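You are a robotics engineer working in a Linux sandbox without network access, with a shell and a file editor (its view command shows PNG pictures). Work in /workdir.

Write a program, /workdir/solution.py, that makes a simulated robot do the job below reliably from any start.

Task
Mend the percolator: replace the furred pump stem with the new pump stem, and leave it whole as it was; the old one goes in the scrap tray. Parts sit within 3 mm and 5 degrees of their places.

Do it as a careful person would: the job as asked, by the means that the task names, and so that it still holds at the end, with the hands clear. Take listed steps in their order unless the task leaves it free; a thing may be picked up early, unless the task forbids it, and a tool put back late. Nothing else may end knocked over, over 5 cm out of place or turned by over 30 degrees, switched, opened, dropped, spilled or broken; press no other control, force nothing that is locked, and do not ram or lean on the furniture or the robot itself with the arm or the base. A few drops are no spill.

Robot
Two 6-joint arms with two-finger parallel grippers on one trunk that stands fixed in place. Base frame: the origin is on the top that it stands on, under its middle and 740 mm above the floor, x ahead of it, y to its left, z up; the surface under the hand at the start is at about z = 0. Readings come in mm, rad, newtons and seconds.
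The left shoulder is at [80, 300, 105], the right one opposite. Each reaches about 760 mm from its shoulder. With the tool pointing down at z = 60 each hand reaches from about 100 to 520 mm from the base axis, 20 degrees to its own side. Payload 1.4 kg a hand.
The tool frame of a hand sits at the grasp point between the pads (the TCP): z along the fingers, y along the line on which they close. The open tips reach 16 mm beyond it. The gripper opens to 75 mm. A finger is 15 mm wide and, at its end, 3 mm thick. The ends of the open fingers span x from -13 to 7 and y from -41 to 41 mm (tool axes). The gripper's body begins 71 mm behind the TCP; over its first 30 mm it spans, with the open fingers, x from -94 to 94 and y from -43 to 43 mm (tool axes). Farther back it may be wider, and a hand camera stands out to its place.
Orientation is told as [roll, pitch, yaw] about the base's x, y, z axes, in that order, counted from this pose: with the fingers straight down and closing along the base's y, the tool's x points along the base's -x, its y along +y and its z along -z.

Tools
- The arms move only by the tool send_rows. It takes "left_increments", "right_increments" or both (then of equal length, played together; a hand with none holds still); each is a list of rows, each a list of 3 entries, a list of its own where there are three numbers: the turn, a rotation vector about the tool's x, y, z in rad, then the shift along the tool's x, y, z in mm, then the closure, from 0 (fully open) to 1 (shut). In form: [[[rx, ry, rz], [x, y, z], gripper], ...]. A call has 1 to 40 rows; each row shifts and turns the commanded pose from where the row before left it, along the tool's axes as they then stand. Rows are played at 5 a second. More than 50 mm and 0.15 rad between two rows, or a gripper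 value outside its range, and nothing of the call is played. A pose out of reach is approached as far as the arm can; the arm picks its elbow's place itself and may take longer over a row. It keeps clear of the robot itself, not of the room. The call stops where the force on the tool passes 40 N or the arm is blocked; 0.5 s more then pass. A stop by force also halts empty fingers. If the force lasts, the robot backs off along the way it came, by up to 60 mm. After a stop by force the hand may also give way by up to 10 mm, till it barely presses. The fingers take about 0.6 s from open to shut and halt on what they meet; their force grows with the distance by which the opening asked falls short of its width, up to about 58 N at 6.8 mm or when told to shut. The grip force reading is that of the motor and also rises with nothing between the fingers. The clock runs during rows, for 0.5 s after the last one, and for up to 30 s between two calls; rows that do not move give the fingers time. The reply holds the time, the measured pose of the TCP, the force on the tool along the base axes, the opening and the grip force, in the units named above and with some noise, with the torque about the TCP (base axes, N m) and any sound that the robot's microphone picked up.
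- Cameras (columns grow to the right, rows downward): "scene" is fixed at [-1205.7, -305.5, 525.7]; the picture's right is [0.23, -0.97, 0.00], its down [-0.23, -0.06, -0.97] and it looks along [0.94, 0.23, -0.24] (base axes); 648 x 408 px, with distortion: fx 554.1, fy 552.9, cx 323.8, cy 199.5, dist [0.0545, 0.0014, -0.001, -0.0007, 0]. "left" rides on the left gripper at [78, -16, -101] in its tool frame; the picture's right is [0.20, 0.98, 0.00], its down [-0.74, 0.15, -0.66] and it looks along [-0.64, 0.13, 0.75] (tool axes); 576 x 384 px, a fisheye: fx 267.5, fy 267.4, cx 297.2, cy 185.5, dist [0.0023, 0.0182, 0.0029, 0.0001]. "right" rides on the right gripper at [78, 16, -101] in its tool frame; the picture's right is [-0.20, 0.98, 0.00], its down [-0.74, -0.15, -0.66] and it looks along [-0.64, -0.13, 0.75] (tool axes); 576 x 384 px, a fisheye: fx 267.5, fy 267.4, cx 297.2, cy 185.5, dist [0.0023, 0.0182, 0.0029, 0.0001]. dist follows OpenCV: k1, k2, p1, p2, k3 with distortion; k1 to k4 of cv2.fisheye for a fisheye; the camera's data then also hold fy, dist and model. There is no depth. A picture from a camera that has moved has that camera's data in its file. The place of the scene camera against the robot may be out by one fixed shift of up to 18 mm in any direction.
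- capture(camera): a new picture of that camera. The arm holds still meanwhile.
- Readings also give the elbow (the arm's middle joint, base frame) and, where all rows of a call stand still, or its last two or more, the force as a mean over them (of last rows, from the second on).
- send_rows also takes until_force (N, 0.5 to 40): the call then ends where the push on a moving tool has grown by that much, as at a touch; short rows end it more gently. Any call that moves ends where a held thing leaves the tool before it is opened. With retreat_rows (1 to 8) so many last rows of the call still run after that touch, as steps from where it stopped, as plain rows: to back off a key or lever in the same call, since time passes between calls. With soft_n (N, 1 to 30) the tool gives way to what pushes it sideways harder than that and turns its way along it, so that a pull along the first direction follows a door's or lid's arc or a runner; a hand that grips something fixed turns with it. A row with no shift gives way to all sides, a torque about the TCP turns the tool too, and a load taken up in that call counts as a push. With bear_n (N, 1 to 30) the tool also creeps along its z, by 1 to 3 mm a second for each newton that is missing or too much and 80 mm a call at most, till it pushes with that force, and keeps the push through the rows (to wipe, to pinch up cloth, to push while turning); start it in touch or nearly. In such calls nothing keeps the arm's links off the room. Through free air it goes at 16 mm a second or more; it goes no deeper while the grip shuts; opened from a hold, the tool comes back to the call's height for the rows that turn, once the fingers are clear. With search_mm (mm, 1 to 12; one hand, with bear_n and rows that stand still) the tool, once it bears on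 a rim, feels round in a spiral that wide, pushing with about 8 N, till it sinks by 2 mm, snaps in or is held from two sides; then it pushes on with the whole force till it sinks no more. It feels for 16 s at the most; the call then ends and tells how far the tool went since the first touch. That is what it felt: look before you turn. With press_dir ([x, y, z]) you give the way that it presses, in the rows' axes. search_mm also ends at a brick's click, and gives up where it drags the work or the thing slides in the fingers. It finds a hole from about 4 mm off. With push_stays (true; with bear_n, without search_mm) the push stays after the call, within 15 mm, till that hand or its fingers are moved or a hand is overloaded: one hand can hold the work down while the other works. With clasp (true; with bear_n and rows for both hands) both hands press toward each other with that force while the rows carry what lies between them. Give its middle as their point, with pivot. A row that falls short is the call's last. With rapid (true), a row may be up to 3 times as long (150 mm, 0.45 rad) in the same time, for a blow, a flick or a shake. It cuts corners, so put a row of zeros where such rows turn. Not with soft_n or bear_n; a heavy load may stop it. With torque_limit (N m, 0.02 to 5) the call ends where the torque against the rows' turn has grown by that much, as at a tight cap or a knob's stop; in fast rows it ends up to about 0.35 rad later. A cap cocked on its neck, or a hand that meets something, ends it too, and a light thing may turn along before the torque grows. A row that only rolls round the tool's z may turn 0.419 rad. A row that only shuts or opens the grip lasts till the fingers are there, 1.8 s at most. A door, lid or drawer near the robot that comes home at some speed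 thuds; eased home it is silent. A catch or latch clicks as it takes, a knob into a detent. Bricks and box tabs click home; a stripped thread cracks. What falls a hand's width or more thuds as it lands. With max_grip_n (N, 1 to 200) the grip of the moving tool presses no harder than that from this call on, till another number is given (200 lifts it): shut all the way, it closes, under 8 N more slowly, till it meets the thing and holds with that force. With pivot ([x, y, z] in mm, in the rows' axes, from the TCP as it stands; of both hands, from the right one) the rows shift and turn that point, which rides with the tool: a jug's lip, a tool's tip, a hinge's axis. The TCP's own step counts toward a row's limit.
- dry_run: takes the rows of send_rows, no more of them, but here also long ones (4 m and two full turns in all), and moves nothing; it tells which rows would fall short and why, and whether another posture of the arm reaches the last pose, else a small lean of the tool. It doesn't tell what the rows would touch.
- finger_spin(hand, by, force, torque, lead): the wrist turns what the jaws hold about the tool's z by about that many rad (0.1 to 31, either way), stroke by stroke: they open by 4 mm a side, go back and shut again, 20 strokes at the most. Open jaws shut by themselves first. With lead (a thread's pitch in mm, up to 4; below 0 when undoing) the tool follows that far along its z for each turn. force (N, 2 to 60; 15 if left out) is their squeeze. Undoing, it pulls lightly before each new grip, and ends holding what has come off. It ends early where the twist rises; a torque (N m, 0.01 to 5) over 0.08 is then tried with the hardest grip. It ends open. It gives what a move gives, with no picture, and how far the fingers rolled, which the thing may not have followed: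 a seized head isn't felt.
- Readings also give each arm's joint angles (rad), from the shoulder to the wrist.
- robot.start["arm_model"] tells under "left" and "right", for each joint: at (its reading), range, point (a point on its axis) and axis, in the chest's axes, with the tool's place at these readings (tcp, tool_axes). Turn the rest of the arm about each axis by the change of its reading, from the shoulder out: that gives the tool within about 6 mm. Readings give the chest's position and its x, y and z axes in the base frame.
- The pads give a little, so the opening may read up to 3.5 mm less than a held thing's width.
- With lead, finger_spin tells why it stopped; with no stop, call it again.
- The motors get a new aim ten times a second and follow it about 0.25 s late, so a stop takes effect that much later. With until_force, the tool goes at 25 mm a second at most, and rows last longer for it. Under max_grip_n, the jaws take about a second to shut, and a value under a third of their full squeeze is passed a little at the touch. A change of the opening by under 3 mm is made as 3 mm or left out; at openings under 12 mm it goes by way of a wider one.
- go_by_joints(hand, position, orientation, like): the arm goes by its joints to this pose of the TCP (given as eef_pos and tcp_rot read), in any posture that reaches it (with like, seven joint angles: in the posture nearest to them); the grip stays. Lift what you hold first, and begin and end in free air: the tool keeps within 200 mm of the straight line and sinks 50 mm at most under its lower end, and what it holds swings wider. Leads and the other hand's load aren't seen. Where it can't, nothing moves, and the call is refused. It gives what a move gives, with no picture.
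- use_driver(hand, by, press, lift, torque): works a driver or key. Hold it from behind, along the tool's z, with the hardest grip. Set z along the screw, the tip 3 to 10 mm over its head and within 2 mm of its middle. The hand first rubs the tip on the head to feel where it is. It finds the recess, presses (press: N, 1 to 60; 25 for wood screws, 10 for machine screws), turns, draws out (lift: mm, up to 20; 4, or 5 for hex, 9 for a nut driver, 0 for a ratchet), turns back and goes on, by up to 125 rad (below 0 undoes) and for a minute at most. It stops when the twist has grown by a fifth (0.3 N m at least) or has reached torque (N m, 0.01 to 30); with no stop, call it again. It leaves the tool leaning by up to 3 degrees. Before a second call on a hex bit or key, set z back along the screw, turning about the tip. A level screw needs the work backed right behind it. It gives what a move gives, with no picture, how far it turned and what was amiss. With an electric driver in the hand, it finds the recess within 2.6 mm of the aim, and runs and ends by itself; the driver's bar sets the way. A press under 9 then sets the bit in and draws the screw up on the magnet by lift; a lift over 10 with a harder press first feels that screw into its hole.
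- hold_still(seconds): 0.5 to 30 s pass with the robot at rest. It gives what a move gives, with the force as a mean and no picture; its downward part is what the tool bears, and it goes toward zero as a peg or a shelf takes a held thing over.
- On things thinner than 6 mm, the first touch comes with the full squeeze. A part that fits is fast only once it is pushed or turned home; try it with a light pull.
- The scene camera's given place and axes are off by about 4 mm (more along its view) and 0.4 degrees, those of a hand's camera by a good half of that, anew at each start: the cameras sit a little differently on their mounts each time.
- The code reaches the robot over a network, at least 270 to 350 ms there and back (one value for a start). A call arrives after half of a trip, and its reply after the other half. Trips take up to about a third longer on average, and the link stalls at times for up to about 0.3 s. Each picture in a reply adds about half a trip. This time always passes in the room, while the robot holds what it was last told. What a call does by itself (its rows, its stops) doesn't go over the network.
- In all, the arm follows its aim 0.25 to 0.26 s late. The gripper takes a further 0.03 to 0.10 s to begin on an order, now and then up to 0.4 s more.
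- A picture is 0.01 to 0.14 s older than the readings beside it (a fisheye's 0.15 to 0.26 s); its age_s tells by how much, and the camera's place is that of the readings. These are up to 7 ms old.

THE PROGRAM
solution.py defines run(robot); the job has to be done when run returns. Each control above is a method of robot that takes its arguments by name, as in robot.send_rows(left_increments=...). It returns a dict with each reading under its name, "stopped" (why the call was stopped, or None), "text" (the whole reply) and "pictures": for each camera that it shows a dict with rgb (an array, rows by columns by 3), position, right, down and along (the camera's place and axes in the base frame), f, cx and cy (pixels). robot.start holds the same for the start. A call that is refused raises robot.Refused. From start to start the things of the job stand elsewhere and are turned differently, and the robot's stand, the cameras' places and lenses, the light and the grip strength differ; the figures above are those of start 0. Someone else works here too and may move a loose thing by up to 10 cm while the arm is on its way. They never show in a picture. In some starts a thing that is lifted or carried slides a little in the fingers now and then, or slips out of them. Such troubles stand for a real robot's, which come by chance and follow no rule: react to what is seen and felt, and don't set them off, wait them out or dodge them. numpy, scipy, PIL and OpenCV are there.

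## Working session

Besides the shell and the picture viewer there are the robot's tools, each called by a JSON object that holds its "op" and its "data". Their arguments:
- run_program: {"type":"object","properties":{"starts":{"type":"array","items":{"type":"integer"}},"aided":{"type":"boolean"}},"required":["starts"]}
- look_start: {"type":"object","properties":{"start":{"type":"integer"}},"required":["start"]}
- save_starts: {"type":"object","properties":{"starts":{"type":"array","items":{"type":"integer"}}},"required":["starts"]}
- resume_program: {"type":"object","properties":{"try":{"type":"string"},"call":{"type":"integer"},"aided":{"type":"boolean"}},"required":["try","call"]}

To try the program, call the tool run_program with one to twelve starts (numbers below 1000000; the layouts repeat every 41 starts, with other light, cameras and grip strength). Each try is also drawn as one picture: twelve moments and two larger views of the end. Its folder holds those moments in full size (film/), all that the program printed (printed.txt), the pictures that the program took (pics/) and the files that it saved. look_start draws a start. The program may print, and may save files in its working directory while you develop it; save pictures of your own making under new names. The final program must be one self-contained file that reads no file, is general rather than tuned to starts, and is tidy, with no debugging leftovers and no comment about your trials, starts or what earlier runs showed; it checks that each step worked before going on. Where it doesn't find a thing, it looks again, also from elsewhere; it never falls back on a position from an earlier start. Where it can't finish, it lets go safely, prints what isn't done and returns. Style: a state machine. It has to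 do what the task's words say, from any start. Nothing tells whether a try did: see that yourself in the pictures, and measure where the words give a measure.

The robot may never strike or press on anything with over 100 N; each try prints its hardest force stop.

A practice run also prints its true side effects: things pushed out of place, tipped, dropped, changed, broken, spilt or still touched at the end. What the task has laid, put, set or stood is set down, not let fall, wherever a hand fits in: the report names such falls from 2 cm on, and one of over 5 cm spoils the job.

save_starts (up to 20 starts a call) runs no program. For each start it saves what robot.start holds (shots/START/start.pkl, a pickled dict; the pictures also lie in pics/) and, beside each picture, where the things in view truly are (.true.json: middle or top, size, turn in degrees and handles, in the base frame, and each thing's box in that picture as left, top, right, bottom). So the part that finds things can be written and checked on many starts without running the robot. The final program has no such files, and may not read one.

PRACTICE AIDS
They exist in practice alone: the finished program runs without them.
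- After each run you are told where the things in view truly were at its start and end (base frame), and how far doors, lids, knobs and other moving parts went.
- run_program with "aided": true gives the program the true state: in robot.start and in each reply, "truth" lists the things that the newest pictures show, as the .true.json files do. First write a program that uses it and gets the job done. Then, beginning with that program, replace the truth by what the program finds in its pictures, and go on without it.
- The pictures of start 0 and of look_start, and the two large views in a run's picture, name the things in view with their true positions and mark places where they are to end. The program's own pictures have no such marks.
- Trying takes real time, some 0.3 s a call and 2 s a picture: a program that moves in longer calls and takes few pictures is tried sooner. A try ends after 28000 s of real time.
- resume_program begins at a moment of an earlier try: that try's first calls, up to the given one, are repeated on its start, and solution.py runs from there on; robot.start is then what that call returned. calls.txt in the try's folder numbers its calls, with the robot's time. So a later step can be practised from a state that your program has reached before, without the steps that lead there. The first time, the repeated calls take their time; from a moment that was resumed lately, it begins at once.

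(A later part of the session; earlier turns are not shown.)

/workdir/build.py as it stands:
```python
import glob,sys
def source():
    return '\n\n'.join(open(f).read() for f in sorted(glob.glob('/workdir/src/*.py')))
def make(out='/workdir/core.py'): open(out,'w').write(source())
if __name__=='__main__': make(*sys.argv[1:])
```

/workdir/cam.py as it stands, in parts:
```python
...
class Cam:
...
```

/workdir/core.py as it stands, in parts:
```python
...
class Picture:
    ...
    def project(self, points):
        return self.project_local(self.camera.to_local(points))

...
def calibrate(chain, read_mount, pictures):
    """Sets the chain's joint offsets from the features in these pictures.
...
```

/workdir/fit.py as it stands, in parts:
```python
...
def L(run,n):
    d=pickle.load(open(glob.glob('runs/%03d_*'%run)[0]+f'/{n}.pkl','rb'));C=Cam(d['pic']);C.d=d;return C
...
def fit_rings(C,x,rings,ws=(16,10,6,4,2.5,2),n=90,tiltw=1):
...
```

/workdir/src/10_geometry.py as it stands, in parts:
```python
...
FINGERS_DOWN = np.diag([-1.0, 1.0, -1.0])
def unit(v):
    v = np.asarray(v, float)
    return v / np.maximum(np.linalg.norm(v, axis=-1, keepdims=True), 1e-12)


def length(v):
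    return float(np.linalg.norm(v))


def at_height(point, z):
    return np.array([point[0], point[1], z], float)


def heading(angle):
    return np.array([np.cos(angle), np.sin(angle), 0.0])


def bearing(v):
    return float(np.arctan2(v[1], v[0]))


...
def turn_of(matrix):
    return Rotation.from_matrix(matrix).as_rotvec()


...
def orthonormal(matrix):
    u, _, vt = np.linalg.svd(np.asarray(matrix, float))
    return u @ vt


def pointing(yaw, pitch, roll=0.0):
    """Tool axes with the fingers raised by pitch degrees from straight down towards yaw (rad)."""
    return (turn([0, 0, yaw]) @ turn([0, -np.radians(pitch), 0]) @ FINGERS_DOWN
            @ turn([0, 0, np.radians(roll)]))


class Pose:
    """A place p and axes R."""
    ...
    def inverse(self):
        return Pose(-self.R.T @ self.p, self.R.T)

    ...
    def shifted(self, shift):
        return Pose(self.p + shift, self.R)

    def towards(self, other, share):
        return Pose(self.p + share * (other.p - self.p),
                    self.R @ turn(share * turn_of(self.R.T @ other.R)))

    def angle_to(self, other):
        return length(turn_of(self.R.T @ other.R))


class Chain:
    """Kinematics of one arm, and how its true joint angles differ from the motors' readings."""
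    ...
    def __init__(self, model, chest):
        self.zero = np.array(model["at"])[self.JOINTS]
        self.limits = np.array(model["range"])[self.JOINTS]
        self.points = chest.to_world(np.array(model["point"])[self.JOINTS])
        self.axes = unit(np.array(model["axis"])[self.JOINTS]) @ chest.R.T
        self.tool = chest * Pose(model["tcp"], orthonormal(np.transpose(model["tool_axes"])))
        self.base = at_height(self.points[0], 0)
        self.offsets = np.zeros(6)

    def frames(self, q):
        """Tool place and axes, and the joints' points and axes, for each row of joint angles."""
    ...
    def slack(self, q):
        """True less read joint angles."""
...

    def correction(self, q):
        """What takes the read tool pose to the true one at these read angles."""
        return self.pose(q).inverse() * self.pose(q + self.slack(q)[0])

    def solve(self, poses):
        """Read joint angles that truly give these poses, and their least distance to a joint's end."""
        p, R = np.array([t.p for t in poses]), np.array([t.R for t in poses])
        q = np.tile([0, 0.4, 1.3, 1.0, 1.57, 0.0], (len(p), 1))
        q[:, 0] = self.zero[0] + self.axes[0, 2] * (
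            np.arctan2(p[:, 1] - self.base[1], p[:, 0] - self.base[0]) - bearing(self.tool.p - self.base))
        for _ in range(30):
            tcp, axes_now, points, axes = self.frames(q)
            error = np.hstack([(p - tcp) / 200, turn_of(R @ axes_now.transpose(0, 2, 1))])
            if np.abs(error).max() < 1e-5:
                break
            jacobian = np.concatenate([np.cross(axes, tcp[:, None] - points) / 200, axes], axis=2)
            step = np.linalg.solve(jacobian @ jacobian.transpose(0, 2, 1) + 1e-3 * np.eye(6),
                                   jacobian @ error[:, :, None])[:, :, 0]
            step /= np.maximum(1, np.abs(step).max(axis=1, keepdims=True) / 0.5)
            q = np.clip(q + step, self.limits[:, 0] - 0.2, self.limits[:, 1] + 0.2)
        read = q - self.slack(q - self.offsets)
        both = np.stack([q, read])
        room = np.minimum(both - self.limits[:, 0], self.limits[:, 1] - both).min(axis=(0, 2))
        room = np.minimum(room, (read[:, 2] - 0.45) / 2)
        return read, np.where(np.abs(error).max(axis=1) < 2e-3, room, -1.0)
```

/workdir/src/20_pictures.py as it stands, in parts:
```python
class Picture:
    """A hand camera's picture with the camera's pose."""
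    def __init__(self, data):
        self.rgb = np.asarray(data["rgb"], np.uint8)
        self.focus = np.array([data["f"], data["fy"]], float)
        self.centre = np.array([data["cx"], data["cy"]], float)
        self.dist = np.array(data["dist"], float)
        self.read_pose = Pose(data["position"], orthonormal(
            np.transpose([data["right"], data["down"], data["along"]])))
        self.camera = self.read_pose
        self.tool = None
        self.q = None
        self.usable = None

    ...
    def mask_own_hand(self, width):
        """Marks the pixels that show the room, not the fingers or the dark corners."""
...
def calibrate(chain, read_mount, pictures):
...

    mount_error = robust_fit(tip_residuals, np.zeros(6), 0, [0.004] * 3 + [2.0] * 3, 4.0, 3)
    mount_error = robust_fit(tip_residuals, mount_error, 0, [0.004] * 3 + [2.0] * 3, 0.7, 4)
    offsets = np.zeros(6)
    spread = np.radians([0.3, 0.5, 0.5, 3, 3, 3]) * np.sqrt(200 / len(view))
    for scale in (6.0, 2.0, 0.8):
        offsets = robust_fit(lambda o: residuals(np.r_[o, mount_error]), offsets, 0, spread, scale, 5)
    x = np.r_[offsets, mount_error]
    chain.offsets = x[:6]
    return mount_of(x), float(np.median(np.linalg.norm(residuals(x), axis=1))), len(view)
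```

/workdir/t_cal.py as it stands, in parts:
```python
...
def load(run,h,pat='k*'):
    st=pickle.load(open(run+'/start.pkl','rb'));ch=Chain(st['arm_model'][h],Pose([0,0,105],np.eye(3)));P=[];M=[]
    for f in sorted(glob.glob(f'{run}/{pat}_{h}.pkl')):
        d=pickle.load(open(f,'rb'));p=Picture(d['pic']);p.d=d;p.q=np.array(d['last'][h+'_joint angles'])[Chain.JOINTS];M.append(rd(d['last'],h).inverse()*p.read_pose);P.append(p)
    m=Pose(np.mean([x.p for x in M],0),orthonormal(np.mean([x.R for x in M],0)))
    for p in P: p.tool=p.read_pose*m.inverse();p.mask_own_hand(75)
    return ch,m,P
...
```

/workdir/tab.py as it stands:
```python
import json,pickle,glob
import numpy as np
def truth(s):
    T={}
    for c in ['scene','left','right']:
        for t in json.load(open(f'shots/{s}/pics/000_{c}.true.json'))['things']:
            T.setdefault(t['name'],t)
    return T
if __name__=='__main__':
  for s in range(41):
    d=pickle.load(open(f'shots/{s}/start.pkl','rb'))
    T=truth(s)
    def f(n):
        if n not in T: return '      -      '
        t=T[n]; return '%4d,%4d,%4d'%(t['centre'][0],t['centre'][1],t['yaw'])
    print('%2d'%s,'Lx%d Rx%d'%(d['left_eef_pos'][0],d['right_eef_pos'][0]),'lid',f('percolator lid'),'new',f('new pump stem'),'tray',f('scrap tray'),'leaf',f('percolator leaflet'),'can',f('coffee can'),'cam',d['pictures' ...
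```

View /workdir/v/m.png

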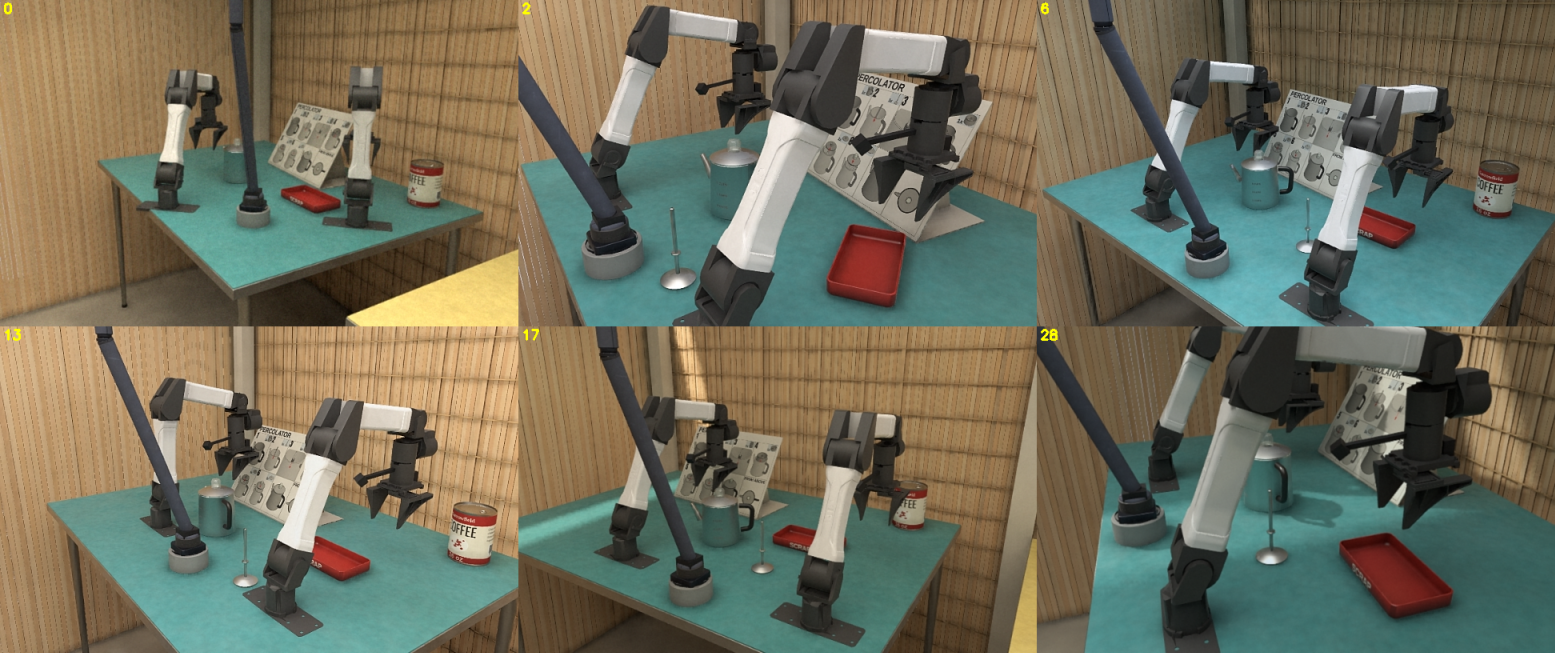

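```bash
cd /workdir && python - <<'E'
import json
from tab import truth
T=truth(6)
for n,t in T.items(): print(json.dumps(t))
d=json.load(open('shots/6/pics/000_scene.true.json')); print({k:v for k,v in d.items() if k!='things'})
import pickle
st=pickle.load(open('shots/6/start.pkl','rb'))
print(st['text'][:1500]); print(st['arm_model']['left'])
E
ls runs; cat runs/009*/printed.txt | tail -30 | cut -c1-400
```

```text
{"name": "percolator pot", "centre": [321.0, 145.0, 63.0], "size": [199.0, 116.0, 125.0], "yaw": -55.0, "tilt": 0, "foot_top_z": [0.0, 125.0], "box": [241, 200, 321, 263]}
{"name": "new pump stem", "centre": [216.0, -125.0, 69.0], "size": [60.0, 60.0, 137.0], "yaw": 72.0, "tilt": 0, "foot_top_z": [0.0, 137.0], "box": [324, 248, 347, 317]}
{"name": "percolator lid", "centre": [318.0, 150.0, 143.0], "size": [108.0, 108.0, 47.0], "yaw": -55.0, "tilt": 0, "foot_top_z": [119.0, 166.0], "box": [255, 187, 301, 213]}
{"name": "perc scrap", "top": [400.0, -200.0, 4.0], "size": [194.0, 104.0], "yaw": -90.0}
{"name": "scrap tray", "centre": [400.0, -200.0, 14.0], "size": [200.0, 110.0, 28.0], "yaw": -90.0, "tilt": 0, "foot_top_z": [0.0, 28.0], "box": [401, 258, 474, 311]}
{"name": "percolator leaflet", "centre": [588.0, 142.0, 133.0], "size": [420.0, 193.0, 265.0], "yaw": -98.0, "tilt": 0, "foot_top_z": [0.0, 265.0], "box": [284, 111, 433, 250]}
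{"name": "coffee can", "centre": [720.0, -400.0, 70.0], "size": [102.0, 97.0, 140.0], "yaw": -100.0, "tilt": 0, "foot_top_z": [0.0, 140.0], "box": [545, 199, 604, 274]}
{'time_s': 0.0}
time_s: 0.0
left_eef_pos: [399.2, 297.7, 116.0]
left_tcp_rot: [-0.003, -0.005, 0.002]
left_contact_force: [-0.4, 0.1, 0.1]
left_ft_torque: [-0.01, -0.03, 0.03]
left_width: 75.0
left_grip_force: 0.1
left_joint angles: [0.005, 0.429, 0.0, 1.335, 1.372, 1.567, 0.007]
left_elbow: [189.9, 299.1, 345.1]
right_eef_pos: [398.8, -297.9, 130.4]
right_tcp_rot: [0.002, -0.004, -0.002]
right_contact_force: [-0.2, 0.4, -0.1]
right_ft_torque: [0.0, 0.0, 0.0]
right_width: 75.0
right_grip_force: 0.2
right_joint angles: [0.003, 0.435, 0.0, 1.272, 1.433, 1.569, 0.005]
right_elbow: [191.0, -299.0, 344.7]
chest position: [0.1, 0.1, 105.0]
chest axes: [[1.0, 0.0, 0.0], [0.0, 1.0, 0.0], [0.0, 0.0, 1.0]]
{'at': [0.00436, 0.42987, 0.0, 1.33448, 1.37183, 1.568, 0.00646], 'range': [[-2.58309, 3.01942], [-1.53589, 2.05949], [0.0, 0.0], [0.03491, 3.05433], [-1.53589, 1.53589], [0.03491, 3.10669], [-2.05949, 2.05949]], 'point': [[60.0, 300.0, -40.9], [80.0, 299.9, 0.0], [80.0, 299.9, 0.0], [190.0, 299.4, 240.0], [442.0, 298.3, 251.8], [481.9, 298.1, 178.0], [442.6, 298.2, 142.5]], 'axis': [[0.0, 0.0, -1.0], [0.0044, 1.0, 0.0], [0.0, 0.0, 0.0], [0.0044, 1.0, 0.0], [0.0044, 1.0, 0.0], [1.0, -0.0044, 0.0055], [-0.0054, 0.0029, 1.0]], 'slides': [False, False, False, False, False, False, False], 'tcp': [399.3, 297.7, 11.2], 'tool_axes': [[-1.0, -0.0021, -0.0054], [-0.0021, 1.0, -0.0029], [0.0054, -0.0029, -1.0]]}
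002_start1
005_start2
006_start2
007_start2
008_start2
009_start2
010_start2
011_start2
011_start28
011_start6
3  l t 69.4 cmd [279.8  62.5 143.7] [  0.  -27.  -46.9] meas [279.9, 62.6, 143.6] [  0.1 -27.2 -47.3] F [0.3, -0.3, -0.3] w 40.9 0.0 
5  l t 72.8 cmd [279.8  62.5 143.7] [  0.  -27.  -46.9] meas [280.2, 62.1, 143.2] [  0.  -27.4 -47.2] F [0.0, 0.5, -0.5] w 19.8 16.3 
7  l t 75.5 cmd [279.8  62.5 163.7] [  0.  -27.  -46.9] meas [280.7, 62.5, 164.2] [ -0.1 -27.3 -47.1] F [0.3, -0.7, 0.3] w 19.8 15.2 
   T percolator pot [287.0, 60.0, 63.0] [199.0, 116.0, 125.0] -63.0 0 [0.0, 125.0]
   T new pump stem [74.0, -111.0, 69.0] [60.0, 60.0, 137.0] 42.0 0 [0.0, 137.0]
   T grounds basket [285.0, 64.0, 95.0] [87.0, 87.0, 40.0] -67.0 0 [75.0, 115.0]
   T spreader plate [284.0, 64.0, 143.0] [88.0, 88.0, 15.0] -70.0 1 [135.0, 152.0]
   T percolator lid [334.0, 339.0, 24.0] [108.0, 108.0, 47.0] -7.0 0 [0.0, 47.0]
   T furred pump stem [284.0, 65.0, 73.0] [60.0, 60.0, 137.0] -63.0 0 [4.0, 141.0]
9  l t 77.5 cmd [279.8  62.5 223.7] [  0.  -27.  -46.9] meas [278.7, 59.9, 221.4] [ -0.1 -27.4 -47.5] F [0.0, 0.3, -0.3] w 19.8 16.4 
12  l t 81.3 cmd [370. 220. 200.] [  0.  -27.  -14.5] meas [370.9, 221.0, 198.4] [ -0.1 -27.2 -14.9] F [0.0, 0.0, -1.4] w 19.8 15.9 
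13  l t 83.8 cmd [370. 220.  45.] [  0.  -27.  -14.5] meas [370.0, 220.2, 41.8] [ -0.1 -27.2 -14.8] F [-0.8, 0.3, -0.3] w 19.8 15.9 
14  l t 86.2 cmd [370. 220.  15.] [  0.  -27.  -14.5] meas [371.1, 218.7, 25.7] [ -0.2 -27.2 -14.8] F [-1.5, 0.7, 0.7] w 19.8 16.4 stopped in row 8 (left hand): the force on the tool changed by as much as was asked; the commanded pose now lies on the row's line, as far along as the tool got stopped in row 8 (left hand): the force on the tool changed by as much as was asked; the commanded pose now 
   T percolator pot [287.0, 60.0, 63.0] [199.0, 116.0, 125.0] -63.0 0 [0.0, 125.0]
   T new pump stem [74.0, -111.0, 69.0] [60.0, 60.0, 137.0] 42.0 0 [0.0, 137.0]
   T grounds basket [285.0, 64.0, 95.0] [87.0, 87.0, 40.0] -67.0 0 [75.0, 115.0]
   T spreader plate [375.0, 220.0, 8.0] [88.0, 88.0, 15.0] -37.0 0 [0.0, 15.0]
   T percolator lid [334.0, 339.0, 24.0] [108.0, 108.0, 47.0] -7.0 0 [0.0, 47.0]
   T furred pump stem [284.0, 65.0, 73.0] [60.0, 60.0, 137.0] -63.0 0 [4.0, 141.0]
16  l t 88.4 cmd [371.1 218.7  25.7] [ -0.2 -27.2 -14.8] meas [371.6, 218.6, 25.6] [ -0.2 -27.2 -14.9] F [-0.5, 0.9, 0.1] w 52.8 0.0 
17  l t 89.6 cmd [371.1 218.7  55.7] [ -0.2 -27.2 -14.8] meas [371.7, 217.9, 54.5] [ -0.3 -27.2 -14.9] F [-0.6, -0.5, 0.3] w 52.8 0.1 
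19  l t 92.6 cmd [371.1 218.7 205.7] [ -0.2 -27.2 -14.8] meas [372.1, 218.8, 204.6] [ -0.3 -27.3 -14.9] F [-0.9, 0.5, 0.2] w 74.8 0.1 
20  l t 95.4 cmd [304.   36.6 165. ] [  0.   -8.  -47.2] meas [304.8, 37.0, 166.2] [ -0.1  -8.3 -47.1] F [-0.1, 0.9, 0.2] w 74.8 0.0 
22  l t 97.4 cmd [283.5  58.5 165. ] [  0.  -25.  -47.2] meas [284.8, 58.9, 166.0] [  0.  -25.1 -46.9] F [0.3, -1.4, 1.2] w 74.8 0.0 
   T percolator pot [287.0, 60.0, 63.0] [199.0, 116.0, 125.0] -63.0 0 [0.0, 125.0]
   T new pump stem [74.0, -111.0, 69.0] [60.0, 60.0, 137.0] 42.0 0 [0.0, 137.0]
   T grounds basket [285.0, 64.0, 95.0] [87.0, 87.0, 40.0] -67.0 0 [75.0, 115.0]
   T spreader plate [376.0, 220.0, 8.0] [88.0, 88.0, 15.0] -37.0 0 [0.0, 15.0]
   T percolator lid [334.0, 339.0, 24.0] [108.0, 108.0, 47.0] -7.0 0 [0.0, 47.0]
   T furred pump stem [284.0, 65.0, 73.0] [60.0, 60.0, 137.0] -63.0 0 [4.0, 141.0]
```

```bash
cd /workdir && grep -ho "stopped in row[^;]*;[^.]*" runs/*/printed.txt | sed 's/[0-9]\+/N/g' | cut -c1-260 | sort | uniq -c | sort -rn | head; cat runs/009*/calls.txt | tail -5 | cut -c1-300
cat > src/30_arm.py <<'E'
class Arm:
    """One arm with its camera. Poses are true ones, save those named read."""

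    def __init__(self, robot, side):
        self.robot, self.side = robot, side
        start = robot.start
        chest = Pose(start["chest position"], orthonormal(np.transpose(start["chest axes"])))
        self.chain = Chain(start["arm_model"][side], chest)
        self.base = self.chain.base
        self.inward = -np.sign(self.base[1])
        self.take_readings(start)
        self.first_q = self.q
        self.read_mount = self.read_pose.inverse() * Picture(start["pictures"][side]).read_pose
        self.mount = self.read_mount
        self.command = self.read_pose
        self.lag = np.zeros(3)
        self.aim = self.pose
        self.closure = 0.0

    def take_readings(self, reply):
        def reading(name):
            return np.array(reply[f"{self.side}_{name}"], float)
        self.read_pose = Pose(reading("eef_pos"),
                              Rotation.from_euler("xyz", reading("tcp_rot")).as_matrix() @ FINGERS_DOWN)
        self.q = reading("joint angles")[Chain.JOINTS]
        self.force = reading("contact_force")
        self.width, self.squeeze = float(reading("width")), float(reading("grip_force"))

    @property
    def pose(self):
        return self.chain.true_pose(self.read_pose, self.q)

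    def spot(self, angle, radius, z):
        """A point so many degrees inward from straight ahead of the arm's base."""
        return at_height(self.base + radius * heading(self.inward * np.radians(angle)), z)

    def outward(self, point):
        return bearing(point - self.base)

    def look(self):
        picture = Picture(self.robot.capture(camera=self.side)["pictures"][self.side])
        picture.q, picture.arm = self.q, self
        self.locate(picture)
        picture.mask_own_hand(self.width)
        return picture

    def locate(self, picture):
        picture.tool = self.chain.true_pose(picture.read_pose * self.read_mount.inverse(), picture.q)
        picture.camera = picture.tool * self.mount

    def commands_for(self, poses):
        p, R, _, _ = self.chain.frames(self.chain.solve(poses)[0])
        return [Pose(place + self.lag, axes) for place, axes in zip(p, R)]

    def rows_for(self, commands):
        steps = [a.inverse() * b for a, b in zip([self.command] + commands, commands)]
        return [[turn_of(step.R).tolist(), step.p.tolist(), self.closure] for step in steps]

    def play(self, commands, **options):
        """Sends one call of rows and keeps track of the commanded pose."""
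        reply = self.robot.send_rows(**{f"{self.side}_increments": self.rows_for(commands)}, **options)
        self.take_readings(reply)
        first, last = self.command, commands[-1]
        if "on the row's line" in reply["text"]:
            way = unit(last.p - first.p)
            self.command = Pose(first.p + way * np.dot(self.read_pose.p - first.p, way), last.R)
        elif reply["stopped"] or "out of reach" in reply["text"] or "now the measured" in reply["text"]:
            self.command, self.lag = self.read_pose, np.zeros(3)
        else:
            self.command = last
        return reply

    def move(self, *goals, step=25.0, **options):
        """Goes through the goals on straight lines. Returns the last reply."""
        commands = [self.command]
        for command in self.commands_for(in_steps([self.aim, *goals], step)):
            commands += in_steps([commands[-1], command], 45.0, 0.14)
        for i in range(1, len(commands), 40):
            reply = self.play(commands[i:i + 40], **options)
            if reply["stopped"]:
                break
        self.aim = goals[-1] if self.command is commands[-1] else self.pose
        return reply

    def settle(self, tolerance=0.6, tries=3):
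        """Takes out what the soft joints leave of the way to the aim."""
        for _ in range(tries):
            miss = self.aim.p - self.pose.p
            if length(miss) < tolerance or length(miss) > 15:
                break
            self.lag = self.lag + miss
            self.move(self.aim)
        return length(self.aim.p - self.pose.p)

    def grip(self, opening, force=None):
        """Opens to so many mm, or with 0 shuts with that force."""
        self.closure = 1 - opening / 75
        options = {} if force is None else {"max_grip_n": force}
        return self.play([self.command] * (2 if force is None else 4), **options)


def in_steps(poses, step, angle=0.1):
    """The poses after the first, with more between them where they lie far apart."""
    result = []
    for a, b in zip(poses, poses[1:]):
        count = int(max(1, np.ceil(length(b.p - a.p) / step), np.ceil(a.angle_to(b) / angle)))
        result += [a.towards(b, i / count) for i in range(1, count)] + [b]
    return result
E
python - <<'E'
import re
s=open('/workdir/src/10_geometry.py').read()
s=s.replace('''        self.offsets = np.zeros(6)

    def frames''','''        self.offsets, self.shift = np.zeros(6), np.zeros(3)

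    def frames''')
s=s.replace('''    def correction(self, q):
        """What takes the read tool pose to the true one at these read angles."""
        return self.pose(q).inverse() * self.pose(q + self.slack(q)[0])
''','''    def true_pose(self, read_pose, q):
        """Where the tool truly is at these readings."""
        return (read_pose * self.pose(q).inverse() * self.pose(q + self.slack(q)[0])).shifted(self.shift)
''')
s=s.replace("p, R = np.array([t.p for t in poses]), np.array([t.R for t in poses])","p, R = np.array([t.p for t in poses]) - self.shift, np.array([t.R for t in poses])")
open('/workdir/src/10_geometry.py','w').write(s)
s=open('/workdir/src/20_pictures.py').read()
s=s.replace('''    chain.offsets = x[:6]
''','''    chain.offsets = x[:6]
    chain.shift = chain.tool.p - chain.pose(chain.zero + chain.offsets).p
''')
s=s.replace('''        self.q = None
''','''        self.arm = None
        self.q = None
''')
open('/workdir/src/20_pictures.py','w').write(s)
E
python build.py && cat > t_ik.py <<'E'
import pickle,time
from core import *
np.set_printoptions(suppress=True,linewidth=190,precision=2)
st=pickle.load(open('shots/6/start.pkl','rb'))
ch=Chain(st['arm_model']['left'],Pose([0,0,105],np.eye(3)))
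for pitch in (0,10,20,30,40,50,60,70,80,90):
    P=[Pose([60+r,300,z],pointing(0,pitch)) for r in range(125,726,25) for z in range(0,400,10)]
    t=time.time();q,room=ch.solve(P);t=time.time()-t
    ok=(room>0.06).reshape(-1,40)
    print('%2d'%pitch,' '.join('%3d-%3d'%(np.nonzero(o)[0][0]*10,np.nonzero(o)[0][-1]*10) if o.any() else '   .   ' for o in ok[::2]),'%.2f'%t)
print('  ',' '.join('%7d'%r for r in range(125,726,50)))
E
python t_ik.py
```

```text
      3 stopped in row N (left hand): the force on the tool changed by as much as was asked; the commanded pose now lies on the row's line, as far along as the tool got stopped in row N (left hand): the force on the tool changed by as much as was asked; the commanded 
      1 stopped in row N (left hand): the force on the tool passed its limit at N N (the readings are from after the stop); the commanded pose is now the measured one stops so far: N, the hardest at N N stopped in row N (left hand): the force on the tool passed its li
      1 stopped in row N (left hand): the force on the tool changed by as much as was asked; the commanded pose now lies on the row's line, as far along as the tool got stops so far: N, the hardest at N N stopped in row N (left hand): the force on the tool changed by 
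57 92.6 s send_rows
58 95.4 s send_rows
59 95.8 s capture
60 97.4 s send_rows
61 97.7 s capture
 0   0-140   0-160   0-160   0-160   0-140   0-110   0- 70    .       .       .       .       .       .    0.10
10   0-160   0-190   0-200   0-200   0-190   0-170   0-140   0- 80    .       .       .       .       .    0.10
20   0-190   0-220   0-240   0-240   0-240   0-230   0-200   0-150   0- 70    .       .       .       .    0.11
30   0-220   0-260   0-280   0-290   0-290   0-280   0-260   0-220   0-150   0- 60    .       .       .    0.10
40   0-270   0-300   0-330   0-340   0-340   0-330   0-310   0-270   0-220   0-150   0- 40    .       .    0.10
50  80-320  20-350  10-380   0-390   0-390   0-380   0-360   0-320   0-280   0-230   0-150   0- 10    .    0.10
60 150-370  80-390  50-390  20-390   0-390   0-390   0-390   0-370   0-340   0-290   0-230   0-140    .    0.10
70 210-390 160-390  90-390  80-390  20-390   0-390   0-390   0-390   0-390   0-350   0-300   0-220   0-100 0.10
80 260-390 220-390 130-390 120-390  90-390  30-390   0-390   0-390   0-390   0-390   0-360   0-290   0-200 0.10
90 310-390 270-390 200-390 160-390 140-390  90-390  80-390  60-390  20-390   0-390   0-390   0-350   0-260 0.10
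       125     175     225     275     325     375     425     475     525     575     625     675     725
```

```bash
cd /workdir && cat > harness.py <<'E'
"""dev only: logging wrapper, picture dumps, checkpoints"""
import pickle,copyreg,os,time,numpy as np,json
import core
from core import *
np.set_printoptions(suppress=True,linewidth=200,precision=1)
def _state(self):
    return {k:v for k,v in self.__dict__.items() if k not in('tones','slopes','hues','edges')}
Picture.__getstate__=_state
class Wrap:
    def __init__(s,robot): s.bind(robot); s.n=0; s.T={}; s.t=0; s.upd(robot.start)
    def bind(s,robot): s.r=robot; s.start=robot.start; s.Refused=robot.Refused; s.f=open('log.txt','a',buffering=1)
    def __getstate__(s): return {'n':s.n,'T':s.T,'t':s.t}
    def __setstate__(s,d): s.__dict__.update(d)
    def log(s,*a): print(*a,file=s.f)
    def upd(s,r):
        for t in r.get('truth') or []: s.T[t['name']]=t
    def truth(s,key):
        t=[t for n,t in s.T.items() if key in n][0]
        return t
    def base(s,key):
        t=s.truth(key); return np.array([t['centre'][0],t['centre'][1],t['foot_top_z'][0]])
    def pt(s):
        s.log('   T',' | '.join('%s %s %s t%s'%(n.split()[0][:5]+n.split()[-1][:4],t['centre'][:2],t['foot_top_z'],t['tilt']) for n,t in s.T.items() if 'centre' in t and not any(k in n for k in('leaflet','can'))))
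    def call(s,name,**kw):
        r=getattr(s.r,name)(**kw); s.n+=1; s.upd(r)
        if name in('capture',): s.log(s.n,'capture',kw['camera']); return r
        if name=='dry_run': s.log(s.n,'dry',r['text'][:300].replace('\n',' / ')); return r
        extra=[l for l in r['text'].split('\n') if not l.startswith(('left_','right_','chest','time_s','stops so far'))]
        s.t=r['time_s']
        for h in('left','right'):
            if h+'_increments' in kw or kw.get('hand')==h:
                s.log(s.n,name[:4],h[0],len(kw.get(h+'_increments',[])),{k:v for k,v in kw.items() if 'incr' not in k} or '','t',r['time_s'],r[h+'_eef_pos'],'F',r[h+'_contact_force'],'w',r[h+'_width'],r[h+'_grip_force'],*[e[:200] for e in extra])
        return r
    def __getattr__(s,name):
        if name in('send_rows','capture','dry_run','hold_still','go_by_joints'): return lambda **kw: s.call(name,**kw)
        raise AttributeError(name)
def dump(p,name):
    d=_state(p).copy(); a=d.pop('arm'); d['side']=a.side; d['width']=a.width; d['T']=dict(a.robot.T); d['usable']=d['usable'].astype(np.uint8)
    os.makedirs('p',exist_ok=True); pickle.dump(d,open(f'p/{name}.pkl','wb'))
def load(path):
    d=pickle.load(open(path,'rb')); p=Picture.__new__(Picture); p.__dict__.update(d); p.usable=p.usable.astype(np.float32); return p
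def save(W,obj,name): pickle.dump((W,obj),open(f'ck_{name}.pkl','wb')); W.log('CHECKPOINT',name,'call',W.n)
def restore(robot,path):
    W,obj=pickle.load(open(path,'rb')); W.bind(robot); return W,obj
E
cat > exp1.py <<'E'
from harness import *
import fit,cam
SURVEY=[(0,270,230,25,0,0),(-40,220,210,15,0,0),(-10,200,205,15,0,-25),(20,260,260,35,-25,20),(30,200,205,15,0,0),(45,270,235,25,25,-25),
        (55,200,280,40,0,0),(60,190,205,15,0,25),(85,180,205,15,0,0),(35,280,225,22,0,0)]
def survey(a):
    a.move(Pose(at_height(a.pose.p,165)-[25,0,0],pointing(0,15)),Pose(a.spot(0,270,230),pointing(0,25)))
    P=[]
    for ang,r,z,pitch,sw,roll in SURVEY:
        p=a.spot(ang,r,z); a.move(Pose(p,pointing(a.outward(p)+a.inward*np.radians(sw),pitch,a.inward*roll)),step=35); P.append(a.look())
    a.mount,e,n=calibrate(a.chain,a.read_mount,P)
    a.robot.log('cal',a.side,e,n,np.degrees(a.chain.offsets),a.chain.shift,a.mount.p-a.read_mount.p)
    for p in P: a.locate(p)
    lid=a.robot.base('lid'); X=[]
    for p in P:
        u=p.project(at_height(lid,126))
        if not(60<u[0]<510 and 30<u[1]<250): continue
        C=cam.Cam(dict(a.robot.start['pictures'][a.side],rgb=p.rgb));C.p=p.camera.p;C.R=p.camera.R
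        x,q=fit.fit_rings(C,np.r_[lid[:2],126,0,0],[(54,0)],ws=(10,6,4,2.5,2),tiltw=300)
        if q[0]>.5: X.append(x[:3]-at_height(lid,126))
    a.robot.log('lid',np.array(X))
    if X: a.chain.shift=a.chain.shift-np.median(X,0)
    for i,p in enumerate(P): a.locate(p); dump(p,f's{a.side[0]}{i}')
    a.aim=a.pose
    park(a)
def park(a): p=a.spot(-10,220,220); a.move(Pose(p,pointing(a.outward(p),22)))
def P_(a,p,pitch,dyaw=0): return Pose(p,pointing(a.outward(np.array(p))+np.radians(dyaw),pitch))
def snap(a,name): p=a.look(); dump(p,name); a.robot.pt(); return p
def settle(a):
    for i in range(3):
        a.robot.log('   miss',a.aim.p-a.pose.p,'lag',a.lag,'ang %.2f'%np.degrees(a.aim.angle_to(a.pose)))
        if a.settle(0.5,1)<0.5: break
    a.robot.log('   miss',a.aim.p-a.pose.p,'lag',a.lag)
def pick(a,name,point,pitch,along,opening,force,up=35):
    g=P_(a,point,pitch); g=g.shifted(-along*g.R[:,2])
    a.move(Pose(at_height(g.p-60*heading(a.outward(point)),max(215,g.p[2]+60)),g.R)); snap(a,name+'_far')
    a.closure=1-opening/75
    a.move(Pose(at_height(g.p,max(g.p[2]+up+10,0)),g.R)); a.move(g.shifted([0,0,up])); settle(a); snap(a,name+'_hover')
    a.move(g,step=10); settle(a); snap(a,name+'_at'); a.grip(0,force); snap(a,name+'_grip')
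    return g
def put(a,name,g,base_z,spot,pitch,H):
    off=g.p-np.array([0,0,0])
    t=P_(a,at_height(spot,g.p[2]-base_z),pitch)
    a.move(Pose(at_height(a.aim.p,H),a.aim.R),step=15); snap(a,name+'_held')
    a.move(Pose(at_height(t.p,H),t.R),t.shifted([0,0,10])); snap(a,name+'_over')
    a.move(t.shifted([0,0,-8]),step=3,until_force=4); a.robot.log('   touch dz',a.pose.p[2]-t.p[2])
    a.grip(50); a.move(a.aim.shifted([0,0,40])); snap(a,name+'_put')
    a.closure=0; a.move(Pose(at_height(a.aim.p,max(a.aim.p[2],120)),t.R)); snap(a,name+'_put2')
    a.move(Pose(at_height(a.aim.p,215),t.R))
def run(robot):
    W=Wrap(robot); L,R=Arm(W,'left'),Arm(W,'right')
    survey(R); survey(L); save(W,(L,R),'cal')
    pot=at_height(W.base('lid'),0); yaw=np.radians(W.truth('percolator pot')['yaw'])
    W.dry_run(left_increments=[[[0,0,0],[0,0,0],0]]); W.log('cmd',L.command.p)
    h=Pose(pot+96*heading(yaw)+[0,0,100],pointing(yaw+np.pi,25))
    R.closure=0.3
    R.move(Pose(at_height(h.p-70*heading(yaw+np.pi),190),h.R)); snap(R,'h_far')
    R.move(h.shifted(-50*h.R[:,2])); snap(R,'h_hover'); R.move(h,step=10); settle(R); snap(R,'h_at'); R.grip(0,30)
    g=pick(L,'lid',pot+[0,0,154],25,0,60,30,30)
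    L.move(g.shifted([0,0,14]),step=2); snap(R,'h_popped')
    R.grip(50); R.move(h.shifted(-70*h.R[:,2])); 
    side=Pose(at_height(pot+170*heading(yaw),200),pointing(yaw+np.pi,35)); R.move(side); snap(R,'side0')
    put(L,'lid',g,119,L.spot(-45,250,0),25,225); snap(R,'side1')
    g=pick(L,'spr',pot+[0,0,125],27,12,45,20)
    L.move(g.shifted([0,0,35]),step=8); snap(R,'side2')
    put(L,'spr',g,115,L.spot(-15,250,0),27,215); snap(R,'side3'); save(W,(L,R),'spr')
    g=pick(L,'bas',pot+[0,0,110],22,10,36,25,45)
    L.move(g.shifted([0,0,80]),step=8); snap(R,'side4')
    put(L,'bas',g,75,L.spot(-5,360,0),22,225); snap(R,'side5'); save(W,(L,R),'bas')
    g=pick(L,'old',pot+[0,0,133],30,6,36,30)
    L.move(g.shifted([0,0,135]),step=8); snap(R,'side6')
    put(L,'old',g,4,L.spot(65,270,0),30,275); snap(R,'side7'); save(W,(L,R),'old')
    for i,(back,z,pitch) in enumerate([(0,200,18),(-40,165,0),(-50,200,12),(60,215,25)]):
        p=pot-back*heading(L.outward(pot)); L.move(P_(L,at_height(p,z),pitch)); snap(L,'empty%d'%i)
    L.move(P_(L,at_height(L.aim.p,215),25)); save(W,(L,R),'empty')
E
cat > solution.py <<'E'
import sys; sys.path.insert(0,'/workdir')
from exp1 import run
E
```

```text
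(no output)
```

{"op": "run_program", "data": {"starts": [6], "aided": true}}

```text
start 6: the program ran to its end; ended at 263 s after 184 calls; force stops 0; side effects: perc old stem was dropped, not set down; picture: runs/012_start6/film.png
truly, at the start (base frame, mm): percolator pot middle [321.0, 145.0, 63.0], turned -55.0 degrees; new pump stem middle [216.0, -125.0, 69.0], turned 72.0 degrees; percolator lid middle [318.0, 150.0, 143.0], turned -55.0 degrees; perc scrap top [400.0, -200.0, 4.0], turned -90.0 degrees; scrap tray middle [400.0, -200.0, 14.0], turned -90.0 degrees; percolator leaflet middle [588.0, 142.0, 133.0], turned -98.0 degrees; coffee can middle [720.0, -400.0, 70.0], turned -100.0 degrees
truly, at the end (base frame, mm): percolator pot middle [229.0, 123.0, 63.0], turned -41.0 degrees; new pump stem middle [216.0, -125.0, 69.0], turned 72.0 degrees; grounds basket middle [251.0, 167.0, 146.0], turned -47.0 degrees; spreader plate middle [303.0, 372.0, 8.0], turned -9.0 degrees; percolator lid middle [241.0, 479.0, 24.0], turned 20.0 degrees; furred pump stem middle [246.0, 156.0, 78.0], turned 120.0 degrees; perc scrap top [400.0, -200.0, 4.0], turned -90.0 degrees; percolator leaflet middle [588.0, 142.0, 133.0], turned -98.0 degrees; scrap tray middle [400.0, -200.0, 14.0], turned -90.0 degrees
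```

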